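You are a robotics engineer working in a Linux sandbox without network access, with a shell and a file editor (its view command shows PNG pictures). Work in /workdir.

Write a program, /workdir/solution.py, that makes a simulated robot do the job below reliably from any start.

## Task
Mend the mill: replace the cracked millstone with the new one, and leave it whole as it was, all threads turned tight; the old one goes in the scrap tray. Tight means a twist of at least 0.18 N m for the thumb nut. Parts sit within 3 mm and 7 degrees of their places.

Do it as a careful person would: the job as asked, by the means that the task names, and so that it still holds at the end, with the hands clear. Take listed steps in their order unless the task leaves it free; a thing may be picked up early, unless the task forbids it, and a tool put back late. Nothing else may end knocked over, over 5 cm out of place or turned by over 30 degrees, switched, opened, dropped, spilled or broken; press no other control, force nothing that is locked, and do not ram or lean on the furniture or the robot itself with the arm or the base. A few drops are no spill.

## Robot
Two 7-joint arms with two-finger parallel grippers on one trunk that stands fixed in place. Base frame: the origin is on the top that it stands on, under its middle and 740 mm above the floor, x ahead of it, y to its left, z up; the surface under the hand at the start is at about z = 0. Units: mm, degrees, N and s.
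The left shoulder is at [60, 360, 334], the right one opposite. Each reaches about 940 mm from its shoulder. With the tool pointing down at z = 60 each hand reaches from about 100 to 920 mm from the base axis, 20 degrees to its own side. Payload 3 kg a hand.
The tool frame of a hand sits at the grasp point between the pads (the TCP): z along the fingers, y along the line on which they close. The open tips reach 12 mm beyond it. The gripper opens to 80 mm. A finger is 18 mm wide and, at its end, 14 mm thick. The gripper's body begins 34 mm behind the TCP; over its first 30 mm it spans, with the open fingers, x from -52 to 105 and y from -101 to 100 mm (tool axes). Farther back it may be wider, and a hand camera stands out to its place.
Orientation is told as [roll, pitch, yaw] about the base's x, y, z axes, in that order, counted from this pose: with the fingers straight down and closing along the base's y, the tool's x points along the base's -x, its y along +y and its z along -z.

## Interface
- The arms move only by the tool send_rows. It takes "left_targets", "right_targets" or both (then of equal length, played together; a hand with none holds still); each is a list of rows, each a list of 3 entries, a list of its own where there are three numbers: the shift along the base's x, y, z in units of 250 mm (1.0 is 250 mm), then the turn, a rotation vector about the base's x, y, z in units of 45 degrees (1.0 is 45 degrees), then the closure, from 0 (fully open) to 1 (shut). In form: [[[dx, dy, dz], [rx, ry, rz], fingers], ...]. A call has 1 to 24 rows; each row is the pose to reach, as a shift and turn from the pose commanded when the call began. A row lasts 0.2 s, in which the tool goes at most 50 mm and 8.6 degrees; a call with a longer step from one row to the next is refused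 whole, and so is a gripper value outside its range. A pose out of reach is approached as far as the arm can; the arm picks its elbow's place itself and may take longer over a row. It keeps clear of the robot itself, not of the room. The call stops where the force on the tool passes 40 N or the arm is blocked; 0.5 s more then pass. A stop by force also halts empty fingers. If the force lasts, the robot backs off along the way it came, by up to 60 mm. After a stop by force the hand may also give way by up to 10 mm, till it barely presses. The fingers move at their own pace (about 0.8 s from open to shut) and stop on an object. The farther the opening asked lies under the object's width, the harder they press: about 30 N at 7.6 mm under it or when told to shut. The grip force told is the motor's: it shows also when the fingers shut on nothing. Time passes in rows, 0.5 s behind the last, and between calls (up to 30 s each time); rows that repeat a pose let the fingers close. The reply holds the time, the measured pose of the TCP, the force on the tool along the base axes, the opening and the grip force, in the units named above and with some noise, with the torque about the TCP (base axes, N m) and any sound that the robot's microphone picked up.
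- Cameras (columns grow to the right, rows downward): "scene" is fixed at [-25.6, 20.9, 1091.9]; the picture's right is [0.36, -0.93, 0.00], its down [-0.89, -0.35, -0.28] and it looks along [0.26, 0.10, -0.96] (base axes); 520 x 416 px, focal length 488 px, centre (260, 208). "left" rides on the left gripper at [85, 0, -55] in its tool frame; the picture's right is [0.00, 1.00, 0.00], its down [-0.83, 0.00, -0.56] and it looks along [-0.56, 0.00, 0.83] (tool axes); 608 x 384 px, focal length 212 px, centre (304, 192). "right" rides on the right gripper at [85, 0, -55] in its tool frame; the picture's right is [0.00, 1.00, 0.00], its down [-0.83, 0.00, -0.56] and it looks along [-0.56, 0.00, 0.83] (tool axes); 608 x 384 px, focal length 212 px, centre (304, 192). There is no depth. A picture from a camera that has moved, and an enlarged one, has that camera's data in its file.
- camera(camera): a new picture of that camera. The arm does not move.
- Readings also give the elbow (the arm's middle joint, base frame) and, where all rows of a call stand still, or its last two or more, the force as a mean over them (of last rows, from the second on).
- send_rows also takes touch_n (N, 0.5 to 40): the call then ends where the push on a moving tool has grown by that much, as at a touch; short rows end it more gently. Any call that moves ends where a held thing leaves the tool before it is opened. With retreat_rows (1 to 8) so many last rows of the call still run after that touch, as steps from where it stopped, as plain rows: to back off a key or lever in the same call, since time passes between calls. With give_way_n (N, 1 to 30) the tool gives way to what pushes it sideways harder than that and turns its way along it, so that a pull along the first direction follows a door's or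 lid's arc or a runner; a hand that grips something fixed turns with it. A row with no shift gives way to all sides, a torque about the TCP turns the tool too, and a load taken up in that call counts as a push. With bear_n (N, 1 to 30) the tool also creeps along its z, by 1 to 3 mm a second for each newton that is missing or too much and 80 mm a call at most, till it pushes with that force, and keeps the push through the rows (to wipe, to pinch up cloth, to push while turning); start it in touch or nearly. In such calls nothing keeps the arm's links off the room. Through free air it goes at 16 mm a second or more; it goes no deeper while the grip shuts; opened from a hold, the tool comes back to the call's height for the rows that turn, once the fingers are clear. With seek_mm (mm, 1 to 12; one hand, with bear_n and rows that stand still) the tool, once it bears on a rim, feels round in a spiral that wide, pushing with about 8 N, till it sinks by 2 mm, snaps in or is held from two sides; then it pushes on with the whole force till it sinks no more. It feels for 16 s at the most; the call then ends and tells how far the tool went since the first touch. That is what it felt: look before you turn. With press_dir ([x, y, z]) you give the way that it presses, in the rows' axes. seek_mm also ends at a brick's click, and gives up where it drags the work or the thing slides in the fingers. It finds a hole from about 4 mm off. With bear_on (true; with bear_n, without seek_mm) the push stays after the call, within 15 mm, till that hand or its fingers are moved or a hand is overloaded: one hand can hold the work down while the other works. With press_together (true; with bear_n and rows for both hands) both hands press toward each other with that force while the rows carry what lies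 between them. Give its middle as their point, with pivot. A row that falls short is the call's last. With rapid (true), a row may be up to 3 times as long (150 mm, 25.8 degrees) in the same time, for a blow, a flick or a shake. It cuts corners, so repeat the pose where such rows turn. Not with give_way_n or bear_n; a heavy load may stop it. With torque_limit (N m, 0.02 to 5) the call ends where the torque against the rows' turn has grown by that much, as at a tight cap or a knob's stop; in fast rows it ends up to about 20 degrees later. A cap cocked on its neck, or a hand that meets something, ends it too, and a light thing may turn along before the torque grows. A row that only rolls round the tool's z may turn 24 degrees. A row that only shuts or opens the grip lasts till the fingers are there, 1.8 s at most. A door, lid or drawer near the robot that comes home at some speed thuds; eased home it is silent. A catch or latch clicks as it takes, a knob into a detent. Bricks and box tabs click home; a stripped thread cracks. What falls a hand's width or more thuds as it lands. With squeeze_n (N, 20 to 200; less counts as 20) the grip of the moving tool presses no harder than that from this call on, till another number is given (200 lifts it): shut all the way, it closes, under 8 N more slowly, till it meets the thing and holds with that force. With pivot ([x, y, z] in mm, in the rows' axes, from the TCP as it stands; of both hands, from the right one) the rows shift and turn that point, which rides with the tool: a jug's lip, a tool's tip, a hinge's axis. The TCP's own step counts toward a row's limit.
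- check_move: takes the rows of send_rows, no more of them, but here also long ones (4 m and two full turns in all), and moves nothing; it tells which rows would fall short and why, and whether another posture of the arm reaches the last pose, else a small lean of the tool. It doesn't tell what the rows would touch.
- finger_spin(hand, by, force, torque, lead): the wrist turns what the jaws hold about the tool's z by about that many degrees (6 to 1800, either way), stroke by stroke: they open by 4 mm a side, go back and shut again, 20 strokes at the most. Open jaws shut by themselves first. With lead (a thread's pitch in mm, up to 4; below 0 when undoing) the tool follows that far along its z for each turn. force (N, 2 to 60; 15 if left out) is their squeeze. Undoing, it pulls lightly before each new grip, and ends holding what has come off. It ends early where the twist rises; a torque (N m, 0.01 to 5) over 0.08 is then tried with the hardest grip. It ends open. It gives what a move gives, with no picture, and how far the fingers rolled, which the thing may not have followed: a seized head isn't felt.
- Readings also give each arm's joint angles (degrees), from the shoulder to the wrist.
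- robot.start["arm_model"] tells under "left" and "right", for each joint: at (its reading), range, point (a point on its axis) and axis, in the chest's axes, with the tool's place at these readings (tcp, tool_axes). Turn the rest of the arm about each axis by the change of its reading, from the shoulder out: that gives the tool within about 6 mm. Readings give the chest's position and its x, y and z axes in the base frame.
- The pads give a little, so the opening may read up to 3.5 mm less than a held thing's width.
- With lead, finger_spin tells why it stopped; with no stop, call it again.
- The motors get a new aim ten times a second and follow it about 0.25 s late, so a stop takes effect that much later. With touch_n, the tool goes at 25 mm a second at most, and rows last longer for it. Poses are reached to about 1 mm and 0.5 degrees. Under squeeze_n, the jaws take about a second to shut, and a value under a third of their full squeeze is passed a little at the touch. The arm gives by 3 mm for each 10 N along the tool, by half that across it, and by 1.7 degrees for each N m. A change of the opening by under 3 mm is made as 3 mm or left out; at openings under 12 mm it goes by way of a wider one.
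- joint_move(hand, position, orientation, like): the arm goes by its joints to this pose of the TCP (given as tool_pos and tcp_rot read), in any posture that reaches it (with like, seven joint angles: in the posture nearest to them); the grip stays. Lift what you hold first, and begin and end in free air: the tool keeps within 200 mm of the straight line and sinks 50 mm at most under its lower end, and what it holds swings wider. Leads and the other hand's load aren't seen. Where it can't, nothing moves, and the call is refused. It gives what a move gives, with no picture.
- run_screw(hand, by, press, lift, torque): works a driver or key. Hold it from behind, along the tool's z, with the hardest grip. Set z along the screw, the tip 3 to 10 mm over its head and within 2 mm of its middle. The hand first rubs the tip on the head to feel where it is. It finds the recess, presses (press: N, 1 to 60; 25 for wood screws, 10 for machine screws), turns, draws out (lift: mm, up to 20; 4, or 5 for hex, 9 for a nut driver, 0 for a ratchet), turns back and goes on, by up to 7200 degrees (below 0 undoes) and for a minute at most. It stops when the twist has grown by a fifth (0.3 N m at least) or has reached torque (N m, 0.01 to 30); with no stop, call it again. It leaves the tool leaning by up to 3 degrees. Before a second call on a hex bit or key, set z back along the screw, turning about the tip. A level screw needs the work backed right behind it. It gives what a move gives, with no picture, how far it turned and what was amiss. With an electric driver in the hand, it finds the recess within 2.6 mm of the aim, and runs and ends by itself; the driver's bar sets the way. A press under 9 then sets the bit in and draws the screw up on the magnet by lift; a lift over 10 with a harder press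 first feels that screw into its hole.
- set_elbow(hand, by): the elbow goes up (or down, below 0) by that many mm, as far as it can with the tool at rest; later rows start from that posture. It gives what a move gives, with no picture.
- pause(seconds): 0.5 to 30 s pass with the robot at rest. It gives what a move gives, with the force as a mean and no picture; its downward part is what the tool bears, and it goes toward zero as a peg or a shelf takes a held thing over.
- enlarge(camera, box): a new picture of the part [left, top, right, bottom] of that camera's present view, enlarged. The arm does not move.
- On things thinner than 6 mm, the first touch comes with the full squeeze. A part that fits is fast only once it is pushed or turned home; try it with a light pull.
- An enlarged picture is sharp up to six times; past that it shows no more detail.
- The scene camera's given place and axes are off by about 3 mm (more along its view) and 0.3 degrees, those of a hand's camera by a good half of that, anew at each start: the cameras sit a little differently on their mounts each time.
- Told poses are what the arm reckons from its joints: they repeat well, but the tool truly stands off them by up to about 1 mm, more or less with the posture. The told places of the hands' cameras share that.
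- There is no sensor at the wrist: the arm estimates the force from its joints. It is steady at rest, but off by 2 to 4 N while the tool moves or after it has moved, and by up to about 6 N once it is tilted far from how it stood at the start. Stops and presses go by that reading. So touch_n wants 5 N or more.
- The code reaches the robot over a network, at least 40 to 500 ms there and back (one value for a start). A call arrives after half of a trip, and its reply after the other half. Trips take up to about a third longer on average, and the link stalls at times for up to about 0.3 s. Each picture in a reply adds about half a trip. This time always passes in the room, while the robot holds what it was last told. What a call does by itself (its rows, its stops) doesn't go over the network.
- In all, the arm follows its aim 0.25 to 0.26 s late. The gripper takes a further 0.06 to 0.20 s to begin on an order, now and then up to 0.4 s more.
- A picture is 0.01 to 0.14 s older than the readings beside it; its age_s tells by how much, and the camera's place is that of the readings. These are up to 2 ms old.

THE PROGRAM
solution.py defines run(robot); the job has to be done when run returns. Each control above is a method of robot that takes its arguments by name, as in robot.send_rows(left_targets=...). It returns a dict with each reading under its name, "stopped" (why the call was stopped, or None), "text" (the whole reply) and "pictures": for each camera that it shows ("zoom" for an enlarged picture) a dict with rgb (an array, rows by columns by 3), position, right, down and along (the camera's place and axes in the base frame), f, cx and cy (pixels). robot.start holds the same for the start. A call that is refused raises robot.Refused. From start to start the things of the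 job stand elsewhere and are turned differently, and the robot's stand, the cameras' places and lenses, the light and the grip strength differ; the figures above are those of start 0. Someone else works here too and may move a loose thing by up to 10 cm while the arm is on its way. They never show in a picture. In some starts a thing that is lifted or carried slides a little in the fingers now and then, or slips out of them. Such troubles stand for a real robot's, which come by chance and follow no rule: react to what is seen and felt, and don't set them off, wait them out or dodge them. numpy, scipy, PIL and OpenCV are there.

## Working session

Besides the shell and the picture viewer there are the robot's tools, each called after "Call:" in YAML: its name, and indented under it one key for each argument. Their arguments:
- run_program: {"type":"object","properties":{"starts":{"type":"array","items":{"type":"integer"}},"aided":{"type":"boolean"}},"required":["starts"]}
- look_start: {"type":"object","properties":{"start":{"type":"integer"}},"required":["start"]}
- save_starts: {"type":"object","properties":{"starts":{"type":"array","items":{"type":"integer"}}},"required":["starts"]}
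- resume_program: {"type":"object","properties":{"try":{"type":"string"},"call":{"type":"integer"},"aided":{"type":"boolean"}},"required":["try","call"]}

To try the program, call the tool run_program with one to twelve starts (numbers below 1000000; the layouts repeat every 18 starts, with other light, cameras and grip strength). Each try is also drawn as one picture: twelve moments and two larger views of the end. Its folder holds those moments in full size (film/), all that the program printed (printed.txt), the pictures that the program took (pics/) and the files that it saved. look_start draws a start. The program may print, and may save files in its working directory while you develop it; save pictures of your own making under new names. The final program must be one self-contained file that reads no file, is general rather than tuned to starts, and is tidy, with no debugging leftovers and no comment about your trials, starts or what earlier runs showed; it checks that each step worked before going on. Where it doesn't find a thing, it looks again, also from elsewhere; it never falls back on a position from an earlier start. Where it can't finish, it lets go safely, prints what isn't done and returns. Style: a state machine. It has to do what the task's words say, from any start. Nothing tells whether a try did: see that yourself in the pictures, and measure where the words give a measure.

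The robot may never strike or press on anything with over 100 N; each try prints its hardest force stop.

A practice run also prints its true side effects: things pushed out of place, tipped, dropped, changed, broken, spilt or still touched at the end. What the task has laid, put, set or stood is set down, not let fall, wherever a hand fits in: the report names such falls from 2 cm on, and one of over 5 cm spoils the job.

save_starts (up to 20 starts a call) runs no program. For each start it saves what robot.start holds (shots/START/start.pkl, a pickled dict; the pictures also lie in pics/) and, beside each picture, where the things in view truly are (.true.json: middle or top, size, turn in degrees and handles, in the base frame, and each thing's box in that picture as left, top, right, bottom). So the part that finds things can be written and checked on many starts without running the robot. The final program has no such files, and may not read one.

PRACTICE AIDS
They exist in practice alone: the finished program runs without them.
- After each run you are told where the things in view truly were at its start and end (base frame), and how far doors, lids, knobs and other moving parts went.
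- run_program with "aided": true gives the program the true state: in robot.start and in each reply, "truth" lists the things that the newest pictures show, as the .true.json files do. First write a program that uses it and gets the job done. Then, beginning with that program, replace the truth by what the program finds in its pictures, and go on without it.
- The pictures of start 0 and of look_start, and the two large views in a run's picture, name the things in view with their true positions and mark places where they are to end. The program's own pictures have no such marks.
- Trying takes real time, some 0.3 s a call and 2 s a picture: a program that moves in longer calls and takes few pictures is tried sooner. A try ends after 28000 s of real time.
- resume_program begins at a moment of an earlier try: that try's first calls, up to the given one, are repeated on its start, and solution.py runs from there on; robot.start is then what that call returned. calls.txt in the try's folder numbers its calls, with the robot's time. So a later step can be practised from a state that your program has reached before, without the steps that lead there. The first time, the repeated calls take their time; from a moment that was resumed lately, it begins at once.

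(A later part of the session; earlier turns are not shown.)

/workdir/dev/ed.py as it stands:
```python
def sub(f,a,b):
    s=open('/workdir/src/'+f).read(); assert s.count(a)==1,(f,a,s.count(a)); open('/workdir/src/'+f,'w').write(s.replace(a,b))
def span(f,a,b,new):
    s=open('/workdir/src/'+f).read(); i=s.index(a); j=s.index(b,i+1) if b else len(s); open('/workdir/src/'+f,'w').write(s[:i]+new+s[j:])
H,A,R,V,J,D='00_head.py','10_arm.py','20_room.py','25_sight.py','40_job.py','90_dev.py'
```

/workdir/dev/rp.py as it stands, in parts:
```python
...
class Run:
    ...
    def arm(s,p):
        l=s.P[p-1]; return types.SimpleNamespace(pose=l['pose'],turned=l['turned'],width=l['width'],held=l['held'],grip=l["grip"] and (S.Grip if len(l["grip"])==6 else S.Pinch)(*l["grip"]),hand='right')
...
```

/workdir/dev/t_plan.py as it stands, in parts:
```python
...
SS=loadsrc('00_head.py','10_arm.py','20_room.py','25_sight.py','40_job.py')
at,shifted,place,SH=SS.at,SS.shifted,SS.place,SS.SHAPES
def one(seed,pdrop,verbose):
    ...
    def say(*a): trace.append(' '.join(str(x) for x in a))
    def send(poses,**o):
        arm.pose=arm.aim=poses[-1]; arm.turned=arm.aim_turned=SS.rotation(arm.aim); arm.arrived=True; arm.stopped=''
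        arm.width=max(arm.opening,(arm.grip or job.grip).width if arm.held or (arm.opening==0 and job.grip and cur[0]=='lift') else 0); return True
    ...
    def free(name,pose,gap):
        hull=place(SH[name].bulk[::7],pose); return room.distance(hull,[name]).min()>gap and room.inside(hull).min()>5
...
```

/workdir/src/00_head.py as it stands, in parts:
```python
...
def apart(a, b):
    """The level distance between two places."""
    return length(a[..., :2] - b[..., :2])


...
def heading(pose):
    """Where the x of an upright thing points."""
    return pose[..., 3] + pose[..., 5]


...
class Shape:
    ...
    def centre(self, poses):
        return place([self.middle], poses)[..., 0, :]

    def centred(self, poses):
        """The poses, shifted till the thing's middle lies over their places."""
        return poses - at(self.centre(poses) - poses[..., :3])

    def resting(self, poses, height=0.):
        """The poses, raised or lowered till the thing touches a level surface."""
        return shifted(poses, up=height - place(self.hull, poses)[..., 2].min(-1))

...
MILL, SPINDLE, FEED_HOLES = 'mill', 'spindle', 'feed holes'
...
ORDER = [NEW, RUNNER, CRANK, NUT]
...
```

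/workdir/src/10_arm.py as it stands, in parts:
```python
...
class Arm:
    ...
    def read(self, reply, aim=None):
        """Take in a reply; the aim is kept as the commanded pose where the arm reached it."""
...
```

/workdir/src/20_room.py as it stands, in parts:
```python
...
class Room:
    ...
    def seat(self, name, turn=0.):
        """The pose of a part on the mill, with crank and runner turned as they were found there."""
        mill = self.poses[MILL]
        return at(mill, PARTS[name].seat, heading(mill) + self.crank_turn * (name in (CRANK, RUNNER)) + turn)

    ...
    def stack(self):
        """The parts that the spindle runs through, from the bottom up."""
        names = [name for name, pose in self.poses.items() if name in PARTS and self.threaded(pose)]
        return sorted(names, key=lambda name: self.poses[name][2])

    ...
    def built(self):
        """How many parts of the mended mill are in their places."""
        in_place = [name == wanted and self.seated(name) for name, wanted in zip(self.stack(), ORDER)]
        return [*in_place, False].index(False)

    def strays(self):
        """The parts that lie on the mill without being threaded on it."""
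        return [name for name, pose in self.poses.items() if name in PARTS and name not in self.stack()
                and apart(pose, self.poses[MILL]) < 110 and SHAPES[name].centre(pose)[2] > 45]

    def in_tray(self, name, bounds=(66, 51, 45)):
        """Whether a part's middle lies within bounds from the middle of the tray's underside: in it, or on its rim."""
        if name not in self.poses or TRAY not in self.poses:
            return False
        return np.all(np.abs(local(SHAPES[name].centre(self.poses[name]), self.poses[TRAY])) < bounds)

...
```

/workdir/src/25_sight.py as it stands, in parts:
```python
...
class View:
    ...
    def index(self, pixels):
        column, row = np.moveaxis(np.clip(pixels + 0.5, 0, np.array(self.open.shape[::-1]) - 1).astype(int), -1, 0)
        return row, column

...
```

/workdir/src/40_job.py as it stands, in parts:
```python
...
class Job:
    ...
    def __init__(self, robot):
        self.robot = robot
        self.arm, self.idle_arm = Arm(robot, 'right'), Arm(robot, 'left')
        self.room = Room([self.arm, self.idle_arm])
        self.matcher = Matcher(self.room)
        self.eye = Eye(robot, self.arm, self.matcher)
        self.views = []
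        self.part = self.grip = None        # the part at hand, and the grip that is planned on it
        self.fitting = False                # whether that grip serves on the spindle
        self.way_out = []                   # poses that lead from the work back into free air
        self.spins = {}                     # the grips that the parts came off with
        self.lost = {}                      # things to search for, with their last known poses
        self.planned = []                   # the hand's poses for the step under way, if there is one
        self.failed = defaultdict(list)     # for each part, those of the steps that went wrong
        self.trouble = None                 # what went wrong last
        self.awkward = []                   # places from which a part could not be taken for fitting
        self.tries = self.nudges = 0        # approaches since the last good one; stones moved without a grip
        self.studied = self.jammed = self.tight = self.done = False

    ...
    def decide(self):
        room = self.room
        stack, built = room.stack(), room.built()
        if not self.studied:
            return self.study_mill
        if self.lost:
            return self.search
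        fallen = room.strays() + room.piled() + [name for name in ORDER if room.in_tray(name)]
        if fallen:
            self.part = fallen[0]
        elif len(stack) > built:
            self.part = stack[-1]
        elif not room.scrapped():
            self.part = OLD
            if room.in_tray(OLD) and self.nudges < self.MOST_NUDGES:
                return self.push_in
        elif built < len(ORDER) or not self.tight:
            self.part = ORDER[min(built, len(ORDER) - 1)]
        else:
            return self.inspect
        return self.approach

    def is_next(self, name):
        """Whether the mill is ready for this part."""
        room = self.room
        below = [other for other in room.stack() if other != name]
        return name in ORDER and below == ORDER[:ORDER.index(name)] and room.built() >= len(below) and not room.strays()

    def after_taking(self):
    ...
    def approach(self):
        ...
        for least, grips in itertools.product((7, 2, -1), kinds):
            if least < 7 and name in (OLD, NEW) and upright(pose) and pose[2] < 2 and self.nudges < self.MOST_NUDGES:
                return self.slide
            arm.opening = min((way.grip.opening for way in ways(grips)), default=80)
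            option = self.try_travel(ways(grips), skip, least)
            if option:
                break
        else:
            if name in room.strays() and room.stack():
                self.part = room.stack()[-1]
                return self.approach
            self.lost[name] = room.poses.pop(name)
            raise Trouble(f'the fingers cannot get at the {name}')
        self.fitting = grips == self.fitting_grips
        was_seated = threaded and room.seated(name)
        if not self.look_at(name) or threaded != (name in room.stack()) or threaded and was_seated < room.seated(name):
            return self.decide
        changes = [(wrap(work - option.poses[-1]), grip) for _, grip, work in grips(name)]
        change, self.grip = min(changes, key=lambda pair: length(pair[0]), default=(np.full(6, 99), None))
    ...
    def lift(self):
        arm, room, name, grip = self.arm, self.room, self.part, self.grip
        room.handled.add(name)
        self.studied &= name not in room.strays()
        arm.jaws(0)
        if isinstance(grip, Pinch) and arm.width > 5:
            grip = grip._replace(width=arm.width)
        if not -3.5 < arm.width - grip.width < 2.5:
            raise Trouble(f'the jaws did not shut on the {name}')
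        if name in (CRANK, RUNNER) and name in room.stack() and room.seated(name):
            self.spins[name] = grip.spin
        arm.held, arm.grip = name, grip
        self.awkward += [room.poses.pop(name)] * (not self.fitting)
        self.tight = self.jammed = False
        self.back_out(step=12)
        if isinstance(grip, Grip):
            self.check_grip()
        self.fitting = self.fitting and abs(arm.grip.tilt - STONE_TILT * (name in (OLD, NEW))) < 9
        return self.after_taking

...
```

```bash
cd /workdir && cat dev/t_plan.py; cat dev/rp.py; cat dev/mkresume.py; cat src/90_dev.py; cat build.sh
```

```text
"""planner-only Monte Carlo: t_plan.py seed0 seed1 drop_prob [v]"""
from rp import *
RUNS={}
for d in sorted(glob.glob('/workdir/runs/02[4-7]_start*')):
    if '025_start67' not in d: RUNS[int(d.split('start')[1])%18]=d
SS=loadsrc('00_head.py','10_arm.py','20_room.py','25_sight.py','40_job.py')
at,shifted,place,SH=SS.at,SS.shifted,SS.place,SS.SHAPES
def one(seed,pdrop,verbose):
    rng=np.random.default_rng(seed); d=RUNS[seed%18]
    k=[k for k,s in enumerate(Run(d).states) if s['state']=='approach'][0]
    _,job=job_at(d,k,SS); arm,room=job.arm,job.room; job.spins={}; trace=[]; n=dict(moves=0,drops=0)
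    def say(*a): trace.append(' '.join(str(x) for x in a))
    def send(poses,**o):
        arm.pose=arm.aim=poses[-1]; arm.turned=arm.aim_turned=SS.rotation(arm.aim); arm.arrived=True; arm.stopped=''
        arm.width=max(arm.opening,(arm.grip or job.grip).width if arm.held or (arm.opening==0 and job.grip and cur[0]=='lift') else 0); return True
    def feel(*w,force=7):
        send([shifted(w[-1],up=7*(force==7))]); return force==7
    arm.send,arm.feel=send,feel; job.mind_elbow=lambda:None; arm.can_follow=lambda w:True
    def free(name,pose,gap):
        hull=place(SH[name].bulk[::7],pose); return room.distance(hull,[name]).min()>gap and room.inside(hull).min()>5
    def find(name,pose):
        if cur[0] in('approach','scrap') and name!=SS.OLD and pose[2]<2 and n['moves']<2 and rng.random()<.2 and job.arm.pose[2]>60:
            for _ in range(50):
                new=shifted(at(shifted(at(pose,0,rng.uniform(0,360)),rng.uniform(40,100)),*pose[2:]),turn=rng.uniform(-30,30))
                if free(name,new,3): n['moves']+=1; say('MOVE',name,new.round()); return new
        if name in SS.PARTS and not room.threaded(pose) and not SS.upright(pose) and cur[0]=='set_aside':
            t=abs(SS.wrap(pose[4])); p=SS.facing(pose,pose[3]+180*(SS.wrap(pose[4])<0))
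            if name==SS.CRANK: stance=(90,90) if t<135 else (90,-90)
            else: stance=(180,0) if t>140 and name==SS.NUT else (141,0) if t>125 and name==SS.RUNNER else (90,0)
            return SH[name].resting(SH[name].centred(at(SH[name].centre(pose),0,p[3],*stance)))
        return pose
    job.eye.find=find; job.eye.check=lambda name,pose:SS.Found(pose,.6); job.eye.check_grip=lambda:arm.grip
    plain=job.try_travel
    def tt(options,skip=(),least=2):
        start=arm.aim; o=plain(options,skip,least)
        say('   travel',least,len(options),o and f'{o.cost:.0f} {o.poses[-1].round()} {type(o.grip).__name__}')
        if o and least<7 and cur[0]=='approach': n['tight']=n.get('tight',0)+1
        if o and arm.held and rng.random()<pdrop and n['drops']<3:
            name=arm.held; p=arm.grip.part_pose(start+(arm.aim-start)*rng.random()); relief=room.relief()
            stance=(0,0) if rng.random()<.8 else SS.PARTS[name].fallen[0]
            if name in (SS.OLD,SS.NEW): stance=(0,0)
            for j in range(400):
                q=SH[name].centred(at(SH[name].centre(p)[:2]+rng.normal(0,8+j/3,2),0,SS.heading(p)+rng.normal(0,20 if stance==(0,0) else 180),*stance))
                q=SH[name].laid_on(relief,q[None])
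                if len(q) and place(SH[name].hull,q[0])[:,2].min()<50 and room.possible(name,q[0]) and not room.threaded(q[0]) and free(name,q[0],-1.5): break
            else: return o
            room.poses[name]=q[0]; arm.held=arm.grip=None; arm.opening=80; n['drops']+=1; say('DROP',name,q[0].round()); raise Dropped
        return o
    job.try_travel=tt
    def unscrew(): job.stroke_range(); room.poses[SS.NUT][2]=141; return job.lift
    def screw_on(): job.stroke_range(); room.poses[SS.NUT]=room.seat(SS.NUT); job.tight=True; arm.opening=50; send([shifted(arm.aim,up=60)]); return job.decide
    def search():
        name,pose=job.lost.popitem(); room.poses[name]=pose; return job.decide
    def inspect(): job.done=True
    def study_mill(): job.studied=True; return job.decide
    job.study_mill=study_mill
    job.unscrew,job.screw_on,job.search,job.inspect=unscrew,screw_on,search,inspect
    state,cur,troubles,t=job.decide,[''],0,time.time(); arm.stopped=''; arm.holds=lambda:bool(arm.held)
    for step in range(160):
        cur[0]=state.__name__
        if cur[0]!='decide': say(cur[0],job.part)
        try: state=state()
        except Dropped: state=job.decide
        except SS.Trouble as e:
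            say('TROUBLE',e); troubles+=1; state=job.recover
        if state is None or troubles>12: break
    if verbose: print('\n'.join(trace))
    if verbose or not job.done or troubles or step>60+14*n['drops'] or n.get('tight'):
        print(seed,'L',seed%18,'done' if job.done else 'FAIL',step,n,troubles,[x for x in trace if x[:4] in('DROP','TROU')][:4],f'{time.time()-t:.0f}s',flush=True)
    return job.done
class Dropped(Exception): pass
if __name__=='__main__':
    r=[one(s,float(sys.argv[3]),len(sys.argv)>4) for s in range(int(sys.argv[1]),int(sys.argv[2]))]; print(sum(r),len(r))
"""replay tools for runs made with 90_dev.py"""
import sys,os,glob,pickle,time,types,numpy as np,cv2
sys.path.insert(0,'/workdir/dev')
from util import load
from mont import mont
np.set_printoptions(precision=1,suppress=True,linewidth=200)
def loadsrc(*files):
    m=types.ModuleType('S'); sys.modules['S']=m
    exec(compile(''.join(open(os.environ.get('SRC','/workdir/src/')+f).read() for f in files),'S','exec'),m.__dict__); return m
S=loadsrc('00_head.py','10_arm.py','20_room.py','25_sight.py')
TRUE = {'thumb nut': S.NUT, 'mill crank': S.CRANK, 'runner stone': S.RUNNER, 'cracked millstone': S.OLD, 'new millstone': S.NEW,'poppy seed mill': S.MILL, 'scrap tray': S.TRAY, 'leaflet': S.LEAFLET}
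def tpose(t):
    c = t.get('centre', t.get('top'))
    p = np.array([c[0], c[1], t.get('foot_top_z', [0])[0], t['yaw'], t.get('tilt', 0), 0.])
    a, n = np.radians(p[3]), t['name']
    if n == 'mill crank': p[:2] -= 39 * np.array([np.cos(a), np.sin(a)])
    if n == 'poppy seed mill': p[:2] += 12 * np.array([-np.sin(a), np.cos(a)])
    if 'size' in t and len(t['size']) == 3 and n != 'scrap tray': p[2] = c[2] - t['size'][2] / 2
    if n in ('scrap tray', 'leaflet', 'poppy seed mill'): p[2] = 0
    return p
class B:
    def __init__(s,y): s.shoulder=np.array([60,y,334.])
class Run:
    def __init__(s,d):
        s.d=d if '/' in d else '/workdir/runs/'+d
        D=pickle.load(open(s.d+'/dev.pkl','rb')); s.P,s.states=D['pics'],D['states']
        s.files=sorted((f for f in glob.glob(s.d+'/pics/*.png') if not os.path.basename(f).startswith('000_')),key=lambda f:int(os.path.basename(f).split('_')[0]))
        s.files=s.files[len(s.files)-len(s.P):]
    def arm(s,p):
        l=s.P[p-1]; return types.SimpleNamespace(pose=l['pose'],turned=l['turned'],width=l['width'],held=l['held'],grip=l["grip"] and (S.Grip if len(l["grip"])==6 else S.Pinch)(*l["grip"]),hand='right')
    def view(s,p,mount=None):
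        pic=load(s.files[p-1]); v=S.View(pic,s.arm(p),s.P[p-1]['mount'] if mount is None else mount); v.rgb=pic['rgb']; return v
    def truth(s,p):
        T={}
        for l in s.P[:p]:
            for t in l['truth'] or []:
                if t['name'] in TRUE and ('centre' in t or TRUE[t['name']] not in T): T[TRUE[t['name']]]=tpose(t)
        return T
    def matcher(s,p):
        room=S.Room([B(-360),B(360)]); room.poses=dict(s.P[p-1]['room']); room.table=s.P[p-1]["table"]; room.handled=s.P[p-1].get("handled",set(S.PARTS)); return S.Matcher(room)
def draw(v,m,name,pose,col=(255,0,255),im=None,k=1):
    if im is None: im=cv2.resize(np.ascontiguousarray(v.rgb[...,::-1]),None,fx=k,fy=k)
    for _,marks in m.sightings(name,[v],pose):
        for q in (v.project(S.place(marks.points,pose))+.5)*k-.5: cv2.circle(im,tuple(int(round(x)) for x in q),1,col,-1)
    return im
def crop(v,P,size=400,m=12,gamma=.75):
    q=v.project(P); lo=q.min(0)-m; hi=q.max(0)+m; c=(lo+hi)/2; r=(hi-lo).max()/2; s=size/2/r
    M=np.array([[s,0,size/2-s*c[0]],[0,s,size/2-s*c[1]]]); im=cv2.warpAffine(np.ascontiguousarray(v.rgb[:,:,::-1]),M,(size,size),flags=cv2.INTER_CUBIC)
    return (255*(im/255.)**gamma).astype(np.uint8),(lambda P:(v.project(P)-c)*s+size/2)
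def dots(im,q,col=(255,255,0),r=1):
    for x,y in q:
        if abs(x)<1e4 and abs(y)<1e4: cv2.circle(im,(int(x*16),int(y*16)),int(16*r),col,-1,cv2.LINE_AA,4)
def over(v,m,name,pose,size=400,text='',margin=25):
    im,pr=crop(v,S.place(S.SHAPES[name].hull,pose),size,margin)
    for _,marks in m.sightings(name,[v],pose): dots(im,pr(S.place(marks.points,pose)))
    cv2.putText(im,text,(4,14),0,.5,(255,255,255),1); return im
class Refused(Exception): pass
def job_at(d,k,SS=None):
    """a Job without a robot, in the state k of a run"""
    SS=SS or loadsrc('00_head.py','10_arm.py','20_room.py','25_sight.py','40_job.py')
    st=Run(d).states[k]; start=pickle.load(open('/workdir/shots/0/start.pkl','rb'))
    robot=types.SimpleNamespace(start=start,Refused=Refused,check_move=lambda **k:{})
    job=SS.Job(robot); r=job.room; r.poses=dict(st['room']); r.table=st['table']; r.crank_turn=st['crank_turn']
    a=job.arm; a.aim=a.pose=st['aim']; a.aim_turned=a.turned=SS.rotation(a.aim); a.held=st['held']; a.grip=st['grip'] and SS.Grip(*st['grip']); a.opening=st['opening']; a.width=a.grip.width if a.grip else a.opening
    for n,v in st['job'].items(): setattr(job,n,v)
    job.spins=st['spins']; return SS,job
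"""mkresume.py run call [state] [extra files]: build a solution.py that goes on from the state that began at that call"""
import sys,pickle,subprocess,re
import numpy as np
d,call=sys.argv[1],int(sys.argv[2])
D=pickle.load(open(f'/workdir/runs/{d}/dev.pkl','rb'))
S=[s for s in D['states'] if s['call']<=call]; st=[s for s in S if s['call']==S[-1]['call']][0]
print(st['state'],st['call'],st['job'],list(st['room']),list(st['lost']))
st['handled']=[p for p in D['pics'] if p['call']<=call][-1]['handled']
name=sys.argv[3] if len(sys.argv)>3 else st['state']
open('/workdir/src/91_resume.py','w').write(open('/workdir/src/resume.py').read()+f'''
ST = pickle.loads({pickle.dumps(st)!r})
_run = run


def run(robot):
    patch(robot)
    _run(robot)


def hook(job):
    r, a = job.room, job.arm
    r.poses, r.table, r.crank_turn, r.handled, job.eye.mount = dict(ST['room']), ST['table'], ST['crank_turn'], set(ST['handled']), ST['mount']
    a.held, a.grip, a.opening = ST['held'], ST['grip'] and (Grip if len(ST['grip']) == 6 else Pinch)(*ST['grip']), ST['opening']
    for n, v in ST['job'].items():
        setattr(job, n, v)
    job.spins, job.lost, job.way_out = ST['spins'], ST['lost'], ST['way_out']
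    job.MOST_STEPS = 90

    def first():
        job.eye.picture()
        return getattr(job, {name!r})
    job.clear_left_arm = first
''')
subprocess.run(['/workdir/build.sh',*'00_head.py 10_arm.py 20_room.py 25_sight.py 40_job.py 90_dev.py 91_resume.py'.split(),*sys.argv[4:]])


# ================= development wrapper (not part of the final program)
import pickle, time, traceback, sys
np.set_printoptions(precision=1, suppress=True, linewidth=200)
TRUE = {'thumb nut': NUT, 'mill crank': CRANK, 'runner stone': RUNNER, 'cracked millstone': OLD, 'new millstone': NEW,
        'poppy seed mill': MILL, 'scrap tray': TRAY, 'leaflet': LEAFLET}
DEV = dict(t=0., calls=0, truth={}, pics=[], job=None, states=[], short=[])
LOG = open('log.txt', 'w')


def log(*a):
    print(f"[{DEV['t']:6.1f} c{DEV['calls']:3d} p{len(DEV['pics']):3d}]", *a, file=LOG, flush=True)


def tpose(t):
    c = t.get('centre', t.get('top'))
    p = np.array([c[0], c[1], t.get('foot_top_z', [0])[0], t['yaw'], t.get('tilt', 0), 0.])
    a, n = np.radians(p[3]), t['name']
    if n == 'mill crank': p[:2] -= 39 * np.array([np.cos(a), np.sin(a)])
    if n == 'poppy seed mill': p[:2] += 12 * np.array([-np.sin(a), np.cos(a)])
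    if 'size' in t and len(t['size']) == 3 and n != 'scrap tray': p[2] = c[2] - t['size'][2] / 2
    if n in ('scrap tray', 'leaflet', 'poppy seed mill'): p[2] = 0
    return p


def miss(name, pose):
    if name not in DEV['truth'] or pose is None:
        return ''
    t = DEV['truth'][name]
    period = {TRAY: 180, NUT: 1, CRANK: 360, MILL: 360, LEAFLET: 360}.get(name, 90)
    return f"ERR {(pose - t)[:3]} yaw {wrap(heading(pose) - t[3], period):.1f} truetilt {t[4]:.0f}"


class Proxy:
    def __init__(self, robot):
        self.r, self.start, self.Refused = robot, robot.start, robot.Refused
        self.take(robot.start)

    def take(self, reply):
        DEV['t'] = reply.get('time', DEV['t'])
        for t in reply.get('truth') or []:
            if t['name'] in TRUE and ('centre' in t or TRUE[t['name']] not in DEV['truth']):
                DEV['truth'][TRUE[t['name']]] = tpose(t)

    def __getattr__(self, name):
        def call(**k):
            DEV['calls'] += 1
            try:
                reply = getattr(self.r, name)(**k)
            except self.Refused as e:
                log('   REFUSED', name, str(e)[:200])
                raise
            self.take(reply)
            if DEV['job'] and DEV['job'].room.table is not None and 'right_elbow' in reply:
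                table = DEV['job'].room.table
                side = -np.sign(local(np.zeros(3), table)[1])
                gap = TABLE_HALF[1] - side * local(np.array(reply['right_elbow']), table)[1]
                if gap < DEV.get('gap', 1e3) - 10 or gap < 110:
                    DEV['gap'] = min(gap, DEV.get('gap', 1e3))
                    log('   elbow gap', round(gap), np.array(reply['right_elbow']), np.array(reply['right_joint angles']))
            if reply.get('stopped'):
                log('   stop', name, reply['stopped'][:110], np.array(reply.get('right_tool_pos', [])), reply.get('right_width'), *(['J', np.array(reply['right_joint angles']), np.array(reply['right_elbow'])] if 'blocked' in reply['stopped'] or '40 N' in reply['stopped'] else []))
            if 'right_joint angles' in reply:
                DEV.setdefault('joints', []).append((DEV['calls'], name, np.array(reply['right_joint angles']), np.array(reply['right_tool_pos']), np.array(reply['right_tcp_rot']), np.array(reply['right_elbow'])))
            if 'seek_mm' in k or name == 'finger_spin':
                log('   text', [l for l in reply['text'].split('\n') if not l.startswith(('left_', 'right_', 'chest', 'truth', 'time'))][:4])
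            if name in ('camera', 'enlarge'):
                job = DEV['job']
                DEV['pics'].append(dict(truth=reply.get('truth'), pose=job.arm.pose, turned=job.arm.turned, width=job.arm.width, held=job.arm.held,
                                        grip=job.arm.grip and tuple(job.arm.grip), handled=set(job.room.handled), room=dict(job.room.poses), table=job.room.table, mount=job.eye.mount, call=DEV['calls'], kind=name))
            return reply
        return call


def spy(cls, name, after):
    plain = getattr(cls, name)

    @functools.wraps(plain)
    def wrapped(self, *a, **k):
        t = time.process_time()
        out = plain(self, *a, **k)
        after(self, a, out, time.process_time() - t)
        return out
    setattr(cls, name, wrapped)


spy(Eye, 'check', lambda s, a, o, t: log(f'   check {a[0]} {o.score:.2f}', o.pose, miss(a[0], o.pose), f'{t:.1f}s'))
spy(Matcher, 'identify', lambda s, a, o, t: log(f'   identify {a[0]} {o.score:.2f}', o.pose, miss(a[0], o.pose), f'{t:.1f}s'))
spy(Eye, 'hunt', lambda s, a, o, t: log(f'   hunt {a[0]} {o.score:.2f}', o.pose, miss(a[0], o.pose), f'{t:.1f}s'))
spy(Matcher, 'sweep', lambda s, a, o, t: log(f'   sweep {a[0]}', [round(float(f.score), 2) for f in o], o and o[0].pose, o and miss(a[0], o[0].pose), f'{t:.1f}s'))
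spy(Matcher, 'in_fingers', lambda s, a, o, t: log(f'   in_fingers {a[0]} {o.score:.2f}', np.array(a[2]), '->', np.array(Grip.of(a[3], o.pose, a[2].width)), miss(a[0], o.pose), f'{t:.1f}s'))
spy(Matcher, 'calibrate', lambda s, a, o, t: log('   calibrate', o[0], np.round(o[1] * 10) / 10, miss(MILL, o[0]), f'{t:.1f}s'))
spy(Matcher, 'table', lambda s, a, o, t: log(f'   table {o.score:.2f}', o.pose, f'{t:.1f}s'))
spy(Job, 'try_travel', lambda s, a, o, t: log(f'   travel of {len(a[0])}', a[2:], o and f'cost {o.cost:.0f} {o.poses[-1]} {type(o.grip).__name__}', f'{t:.1f}s'))
spy(Job, 'stroke_range', lambda s, a, o, t: log('   strokes', np.array(o), f'{t:.1f}s'))
spy(Job, 'comes_off', lambda s, a, o, t: log('   comes off', o, s.risen()))


def trace(name):
    plain = getattr(Job, name)

    @functools.wraps(plain)
    def wrapped(self):
        if name != 'decide':
            log(name.upper(), self.part, 'fitting' * bool(self.fitting))
        DEV['states'].append(dict(state=name, call=DEV['calls'], room=dict(self.room.poses), table=self.room.table, crank_turn=self.room.crank_turn, mount=self.eye.mount,
                                  held=self.arm.held, grip=self.arm.grip and tuple(self.arm.grip), aim=self.arm.aim, opening=self.arm.opening,
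                                  job={k: getattr(self, k) for k in ('part', 'fitting', 'studied', 'tight')}, plan=self.grip and tuple(self.grip),
                                  way_out=list(self.way_out), spins=dict(self.spins), lost=dict(self.lost)))
        try:
            return plain(self)
        except Trouble as e:
            log('TROUBLE', e)
            DEV['short'].append(f"{DEV['t']:.0f}:{name}:{e}")
            raise
        except Exception as e:
            log('BUG', traceback.format_exc())
            DEV['short'].insert(0, f"BUG {DEV['t']:.0f}:{name}:{e}")
            raise
    setattr(Job, name, wrapped)


for _n in STATES if 'STATES' in globals() else 'clear_left_arm survey study_mill search decide approach lift slide push_in set_aside scrap fit unscrew screw_on inspect recover finish'.split():
    trace(_n)


def run(robot):
    job = DEV['job'] = Job(Proxy(robot))
    if 'hook' in globals():
        hook(job)
    try:
        job.run()
    except Exception:
        log(traceback.format_exc())
        print(traceback.format_exc()[-700:])
    finally:
        pickle.dump({k: DEV[k] for k in ('pics', 'states', 'joints')}, open('dev.pkl', 'wb'))
        log('END done', job.done)
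        print('done', job.done, f"t={DEV['t']:.0f}", 'pics', len(DEV['pics']), 'gap', round(DEV.get('gap', 0)), [x[:40] for x in DEV['short'][:6]])
#!/bin/sh
# usage: build.sh files...
cd /workdir/src; cat "$@" > ../solution.py; cd ..; python -m py_compile solution.py
```

```bash
cd /workdir && PYTHONPATH=dev python - <<'E'
from ed import *
sub(J,"""        self.awkward = []                   # places from which a part could not be taken for fitting
""","""        self.awkward = []                   # places from which a part could not be taken for fitting
        self.hemmed_in = set()              # loose parts that the mill has to be taken down for
""")
sub(J,"""[name for name in ORDER if room.in_tray(name)]
        if fallen:""","""[name for name in ORDER if room.in_tray(name)] + list(self.hemmed_in)
        if fallen:""")
sub(J,"""        return name in ORDER and below == ORDER[:ORDER.index(name)] and room.built() >= len(below) and not room.strays()
""","""        ready = name in ORDER and below == ORDER[:ORDER.index(name)] and room.built() >= len(below)
        return ready and not room.strays() and not self.hemmed_in
""")
sub(J,"""            if name in room.strays() and room.stack():
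                self.part = room.stack()[-1]
""","""            if room.stack() and not threaded and apart(pose, room.poses[MILL]) < 160:
                self.hemmed_in.add(name)
                self.part = room.stack()[-1]
""")
sub(J,"""        arm.held, arm.grip = name, grip
        self.awkward""","""        arm.held, arm.grip = name, grip
        self.hemmed_in.discard(name)
        self.awkward""")
E
diff old/src_061/40_job.py src/40_job.py
cat > dev/t_hem.py <<'E'
"""nut beside the mill with the crank on: t_hem.py seed0 seed1 [v]"""
import re,sys
src=open('/workdir/dev/t_plan.py').read()
src=src.replace("    state,cur,troubles,t=job.decide","""    mill=room.poses[SS.MILL]
    room.poses.pop(SS.NUT); room.poses[SS.OLD]=at(room.poses[SS.TRAY],SS.TRAY_FLOOR); room.poses[SS.NEW]=room.seat(SS.NEW); room.handled=set(SS.PARTS); n['moves']=9
    way=SS.heading(room.seat(SS.CRANK))
    while True:
        stance=(0,0) if rng.random()<.4 else (90,0)
        q=SH[SS.NUT].resting(SH[SS.NUT].centred(at(shifted(at(mill,0,way+rng.uniform(-50,50)),rng.uniform(75,125)),0,rng.uniform(0,360),*stance)))
        if seed==17: q=SH[SS.NUT].resting(SH[SS.NUT].centred(at(np.array([377.,11]),0,float(os.environ.get('YAW',0)),90,0)))
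        if seed==17 or free(SS.NUT,q,0): break
    room.poses[SS.NUT]=q; say('DROP',q.round(),round(float(SS.apart(SH[SS.NUT].centre(q),mill))))
    send([at(mill,260,arm.aim[3])])
    state,cur,troubles,t=job.decide""")
src=src.replace("if verbose or not job.done","if True or not job.done").replace("troubles>12","troubles>1")
src=src.replace("r=[one(s,float(sys.argv[3]),len(sys.argv)>4)","r=[one(s,0,len(sys.argv)>3)")
exec(src)
E
cd dev; (timeout 280 python t_hem.py 17 18 v; timeout 200 python t_hem.py 0 14) > /tmp/h1.txt 2>&1 & 
cd /workdir/dev; timeout 280 python t_hem.py 18 36 > /tmp/h2.txt 2>&1; wait; cat /tmp/h1.txt /tmp/h2.txt
```

```text
33a34
>         self.hemmed_in = set()              # loose parts that the mill has to be taken down for
224c225
<         fallen = room.strays() + room.piled() + [name for name in ORDER if room.in_tray(name)]
---
>         fallen = room.strays() + room.piled() + [name for name in ORDER if room.in_tray(name)] + list(self.hemmed_in)
243c244,245
<         return name in ORDER and below == ORDER[:ORDER.index(name)] and room.built() >= len(below) and not room.strays()
---
>         ready = name in ORDER and below == ORDER[:ORDER.index(name)] and room.built() >= len(below)
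>         return ready and not room.strays() and not self.hemmed_in
328c330,331
<             if name in room.strays() and room.stack():
---
>             if room.stack() and not threaded and apart(pose, room.poses[MILL]) < 160:
>                 self.hemmed_in.add(name)
368a372
>         self.hemmed_in.discard(name)
DROP [366.  11.  14.   0.  90.   0.] 91
approach thumb nut
   travel 7 0 None
   travel 7 24 None
   travel 7 608 None
   travel 2 0 None
   travel 2 24 None
   travel 2 608 None
   travel -1 0 None
   travel -1 24 None
   travel -1 608 None
approach crank
   travel 7 5 3 [360. 101. 134.  90.   0.   0.] Grip
lift crank
after_taking crank
set_aside crank
   travel 2 600 38 [190. 101.  14.  27.   0.   0.] Grip
approach thumb nut
   travel 7 0 None
   travel 7 24 None
   travel 7 608 104 [378.   8.  17. -75.  40.   0.] Pinch
lift thumb nut
after_taking thumb nut
set_aside thumb nut
   travel 2 600 100 [424. -65.  17. -78.  40.   0.] Pinch
approach crank
   travel 7 8 5 [190. 101.  14.  27.   0.   0.] Grip
lift crank
after_taking crank
fit crank
   travel 2 1 3 [360. 101. 134.  90.   0.   0.] Grip
approach thumb nut
   travel 7 0 None
   travel 7 24 66 [426. -62.  18. 177. -10.   0.] Grip
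lift thumb nut
after_taking thumb nut
set_aside thumb nut
   travel 2 600 132 [478. -99.  19. 177.  50.   0.] Grip
approach thumb nut
   travel 7 72 0 [475. -99.  17. 180.   0.   0.] Grip
lift thumb nut
after_taking thumb nut
fit thumb nut
   travel 2 24 0 [360. 101. 151. 183.   0.   0.] Grip
screw_on thumb nut
inspect thumb nut
17 L 17 done 28 {'moves': 9, 'drops': 0} 0 ['DROP [366.  11.  14.   0.  90.   0.] 91'] 11s
1 1
0 L 0 done 17 {'moves': 9, 'drops': 0} 0 ['DROP [431.  32.  14. 263.  90.   0.] 105'] 5s
1 L 1 done 17 {'moves': 9, 'drops': 0, 'tight': 1} 0 ['DROP [307.  95.  14. 342.  90.   0.] 82'] 5s
2 L 2 done 12 {'moves': 9, 'drops': 0} 0 ['DROP [271.  41.   0.  33.   0.   0.] 116'] 3s
3 L 3 done 12 {'moves': 9, 'drops': 0} 0 ['DROP [216.  62.   0. 210.   0.   0.] 115'] 3s
4 L 4 done 17 {'moves': 9, 'drops': 0, 'tight': 1} 0 ['DROP [ 354. -129.   14.   29.   90.    0.] 124'] 7s
5 L 5 done 17 {'moves': 9, 'drops': 0} 0 ['DROP [414. -97.  14. 103.  90.   0.] 101'] 6s
6 L 6 done 28 {'moves': 9, 'drops': 0, 'tight': 1} 0 ['DROP [192. 102.  14. 135.  90.   0.] 93'] 13s
7 L 7 done 17 {'moves': 9, 'drops': 0} 0 ['DROP [381. -49.  14.  81.  90.   0.] 114'] 6s
8 L 8 done 12 {'moves': 9, 'drops': 0} 0 ['DROP [328. 140.   0. 284.   0.   0.] 91'] 5s
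9 L 9 done 17 {'moves': 9, 'drops': 0} 0 ['DROP [321. -87.  14. 280.  90.   0.] 105'] 6s
10 L 10 done 17 {'moves': 9, 'drops': 0} 0 ['DROP [207.  58.  14.  54.  90.   0.] 116'] 3s
11 L 11 done 23 {'moves': 9, 'drops': 0, 'tight': 1} 0 ['DROP [145. -82.   0.  10.   0.   0.] 105'] 15s
12 L 12 done 12 {'moves': 9, 'drops': 0, 'tight': 1} 0 ['DROP [370.  -9.   0.  65.   0.   0.] 84'] 5s
13 L 13 done 17 {'moves': 9, 'drops': 0} 0 ['DROP [236. -97.  14.  94.  90.   0.] 116'] 3s
14 14
18 L 0 done 23 {'moves': 9, 'drops': 0} 0 ['DROP [393.  17.   0.  30.   0.   0.] 89'] 10s
19 L 1 done 17 {'moves': 9, 'drops': 0} 0 ['DROP [309.  80.  14.  22.  90.   0.] 89'] 5s
20 L 2 FAIL 24 {'moves': 9, 'drops': 0} 2 ['DROP [305.  69.   0. 188.   0.   0.] 81', 'TROUBLE the fingers cannot get at the thumb nut', 'TROUBLE the fingers cannot get at the thumb nut'] 23s
21 L 3 done 17 {'moves': 9, 'drops': 0, 'tight': 1} 0 ['DROP [322.  -4.  14.  40.  90.   0.] 96'] 7s
22 L 4 FAIL 24 {'moves': 9, 'drops': 0} 2 ['DROP [321. -69.   0. 235.   0.   0.] 79', 'TROUBLE the fingers cannot get at the thumb nut', 'TROUBLE the fingers cannot get at the thumb nut'] 23s
23 L 5 FAIL 24 {'moves': 9, 'drops': 0} 2 ['DROP [372. -86.  14.  41.  90.   0.] 81', 'TROUBLE the fingers cannot get at the thumb nut', 'TROUBLE the fingers cannot get at the thumb nut'] 16s
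24 L 6 done 12 {'moves': 9, 'drops': 0, 'tight': 1} 0 ['DROP [192.  98.   0. 182.   0.   0.] 104'] 9s
25 L 7 FAIL 24 {'moves': 9, 'drops': 0} 2 ['DROP [245.  -5.   0. 132.   0.   0.] 86', 'TROUBLE the fingers cannot get at the thumb nut', 'TROUBLE the fingers cannot get at the thumb nut'] 20s
26 L 8 FAIL 24 {'moves': 9, 'drops': 0} 2 ['DROP [227. 140.  14. 257.  90.   0.] 78', 'TROUBLE the fingers cannot get at the thumb nut', 'TROUBLE the fingers cannot get at the thumb nut'] 16s
27 L 9 FAIL 24 {'moves': 9, 'drops': 0} 2 ['DROP [340. -86.  14. 116.  90.   0.] 81', 'TROUBLE the fingers cannot get at the thumb nut', 'TROUBLE the fingers cannot get at the thumb nut'] 16s
28 L 10 done 22 {'moves': 9, 'drops': 0} 0 ['DROP [302. -16.  14.  12.  90.   0.] 113'] 7s
29 L 11 done 23 {'moves': 9, 'drops': 0, 'tight': 1} 0 ['DROP [149. -80.   0.  95.   0.   0.] 101'] 16s
30 L 12 done 39 {'moves': 9, 'drops': 0, 'tight': 1} 0 ['DROP [301. -28.   0. 213.   0.   0.] 80'] 20s
31 L 13 done 28 {'moves': 9, 'drops': 0} 0 ['DROP [157.  23.  14. 170.  90.   0.] 109'] 12s
32 L 14 done 17 {'moves': 9, 'drops': 0} 0 ['DROP [356.  76.  14. 242.  90.   0.] 123'] 6s
33 L 15 done 17 {'moves': 9, 'drops': 0, 'tight': 1} 0 ['DROP [327.  20.  14.  92.  90.   0.] 120'] 7s
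34 L 16 done 12 {'moves': 9, 'drops': 0} 0 ['DROP [363.  82.   0. 234.   0.   0.] 87'] 5s
35 L 17 done 12 {'moves': 9, 'drops': 0, 'tight': 1} 0 ['DROP [352. -21.   0. 341.   0.   0.] 122'] 6s
12 18
```

```bash
cd /workdir && grep -n "LOWEST\|FOREARM =" src/00_head.py src/10_arm.py | head; sed -n '/^def hand_spheres/,/^def load_spheres/p;/^def hand_on/,/^$/p;/^class Pinch/,/^class Arm/p' src/10_arm.py | head -120; sed -n '/^PAN/,/^SHAPES/p;/^SHAPES/,/^$/p;/^PARTS/,/^$/p' src/00_head.py | head -90; cd dev; python t_hem.py 20 21 v | tail -42 | head -30
```

```text
src/00_head.py:246:LOWEST = 15.5           # height of the TCP that keeps the fingertips off the table
src/00_head.py:247:FOREARM = 62            # its radius
src/10_arm.py:143:    return at(point, max(point[2], LOWEST - (tilt == 0)), yaw, tilt)
def hand_on(point, yaw, tilt):
    """The pose of a hand whose pads have a point between their middles, as far as the table allows."""
    point = place([(0, 0, 4)], at(point, point[2], yaw, tilt))[0]
    return at(point, max(point[2], LOWEST - (tilt == 0)), yaw, tilt)

def hand_spheres(opening):
    """The same for the whole hand, with its camera and the wrist."""
    body = [(0, y, 82, 28) for y in np.linspace(-76, 76, 6)]
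    rest = [(37, 0, 61, 22), (-93, 0, 66, 25), (-55, 0, 82, 16), (0, 0, 135, 48), (0, 0, 180, 50), (0, 0, 225, 50)]
    return np.vstack([finger_spheres(opening), body, rest])


def load_spheres(name, grip):
PAN = Shape(6, drum(GREEN, 65, 0, 14), drum(GREEN, 45, 14, 44), drum(GREEN, 70.6, 44, 59.5),
            block(GREEN, 25, 28, 45, 57, y=-79), block(HOLLOW, 20, 34, 48, 60, y=-79),
            drum(HOLLOW, 66, PAN_FLOOR, 59.5, top_radius=67.1))
SHAPES = {
SHAPES = {
    MILL: Shape(6, *PAN.solids, drum(GREEN, 21, 48, 64), drum(DULL, 4, 64, SPINDLE_TOP - 0.5)),
    OLD: Shape(3, drum(BROWN, 29, 0, 16), block(HOLLOW, 16.5, 16.5, 0, 16)),
    NEW: Shape(3, drum(GREY, 29, 0, 16), block(HOLLOW, 16.5, 16.5, 0, 16)),
    RUNNER: Shape(3, drum(DULL, 29, 0, 16), drum(DULL, 22, 16, 35, top_radius=29),
                  drum(HOLLOW, 20.5, 16.5, 35, top_radius=27.5), drum(BRASS, 11, 16, 40),
                  block(BRASS, 14, 14, 40, 53), drum(HOLLOW, 4.5, 0, 53)),
    FEED_HOLES: Shape(1.7, *(drum(DULL, 3.25, 16.7, 17, x, y) for x, y in ((0, 15), (13, -7.5), (-13, -7.5)))),
    CRANK: Shape(3, drum(BLACK, 14.8, 0, 13.6), block(BLACK, 78, 12.2, 0, 8, x=51), block(HOLLOW, 14.6, 14.6, 0, 13.6),
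                 drum(RUSSET, 4, 8, 19, x=82, top_radius=10.4), drum(RUSSET, 11, 19, 40, x=82)),
    NUT: Shape(2, drum(BRASS, 11.5, 0, 8), drum(BRASS, 14.8, 8, 22, top_radius=14.1), drum(HOLLOW, 4.2, 0, 22)),
    TRAY: Shape(8, Solid(DULL, 0, 0, 29, (0, 58, 43, 10), (0, 58, 43, 12)),
                Solid(HOLLOW, 0, TRAY_FLOOR, 29, (0, 53, 40, 9), (0, 58, 43, 9.5))),
    LEAFLET: Shape(16, Solid(DULL, 0, 0, 264, (0, 211, 96, 0), (55, 211, 1, 0))),
    TABLE: Shape(24, block(WOOD, *2 * TABLE_HALF, 0, 0.1)),
}

PARTS = {
    OLD: Part(64, 90, [Hold(0, 13.7, 58)], [(90, 0)], ASLANT[:3]),
    NEW: Part(64, 90, [Hold(0, 13.7, 58)], [(90, 0)], ASLANT[:3]),
    RUNNER: Part(80, 90, [Hold(0, 50, 14), Hold(0, 10, 58)], [(90, 0), (141, 0)], ASLANT),
    CRANK: Part(120, 360, [Hold(0, 10.5, 30), Hold(82, 27, 22)], [(90, 90), (90, -90), (162, 180)],
                [*grid((20, 40, 62), (0, 180)), (120, 0), (160, 0), *grid([90], (-120, -60, -30, 30, 60, 120))]),
    NUT: Part(134, 15, [Hold(0, 13, 30)], [(65, 0), (90, 0), (180, 0)], ASLANT),
}
ORDER = [NEW, RUNNER, CRANK, NUT]
TELLTALES = {CRANK: RUSSET, NUT: BRASS}

approach thumb nut
   travel 7 20 None
   travel 7 120 None
   travel 7 224 None
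   travel 2 20 None
   travel 2 120 None
   travel 2 224 None
   travel -1 20 None
   travel -1 120 None
   travel -1 224 None
approach new millstone
   travel 7 36 48 [308. 151.  81. 150.  45.   0.] Grip
lift new millstone
after_taking new millstone
set_aside new millstone
   travel 2 600 243 [ 493. -169.   17.  154.   45.    0.] Grip
approach thumb nut
   travel 7 20 None
   travel 7 120 None
   travel 7 224 None
   travel 2 20 None
   travel 2 120 None
   travel 2 224 None
   travel -1 20 None
   travel -1 120 None
   travel -1 224 None
TROUBLE the fingers cannot get at the thumb nut
recover thumb nut
search thumb nut
approach thumb nut
```

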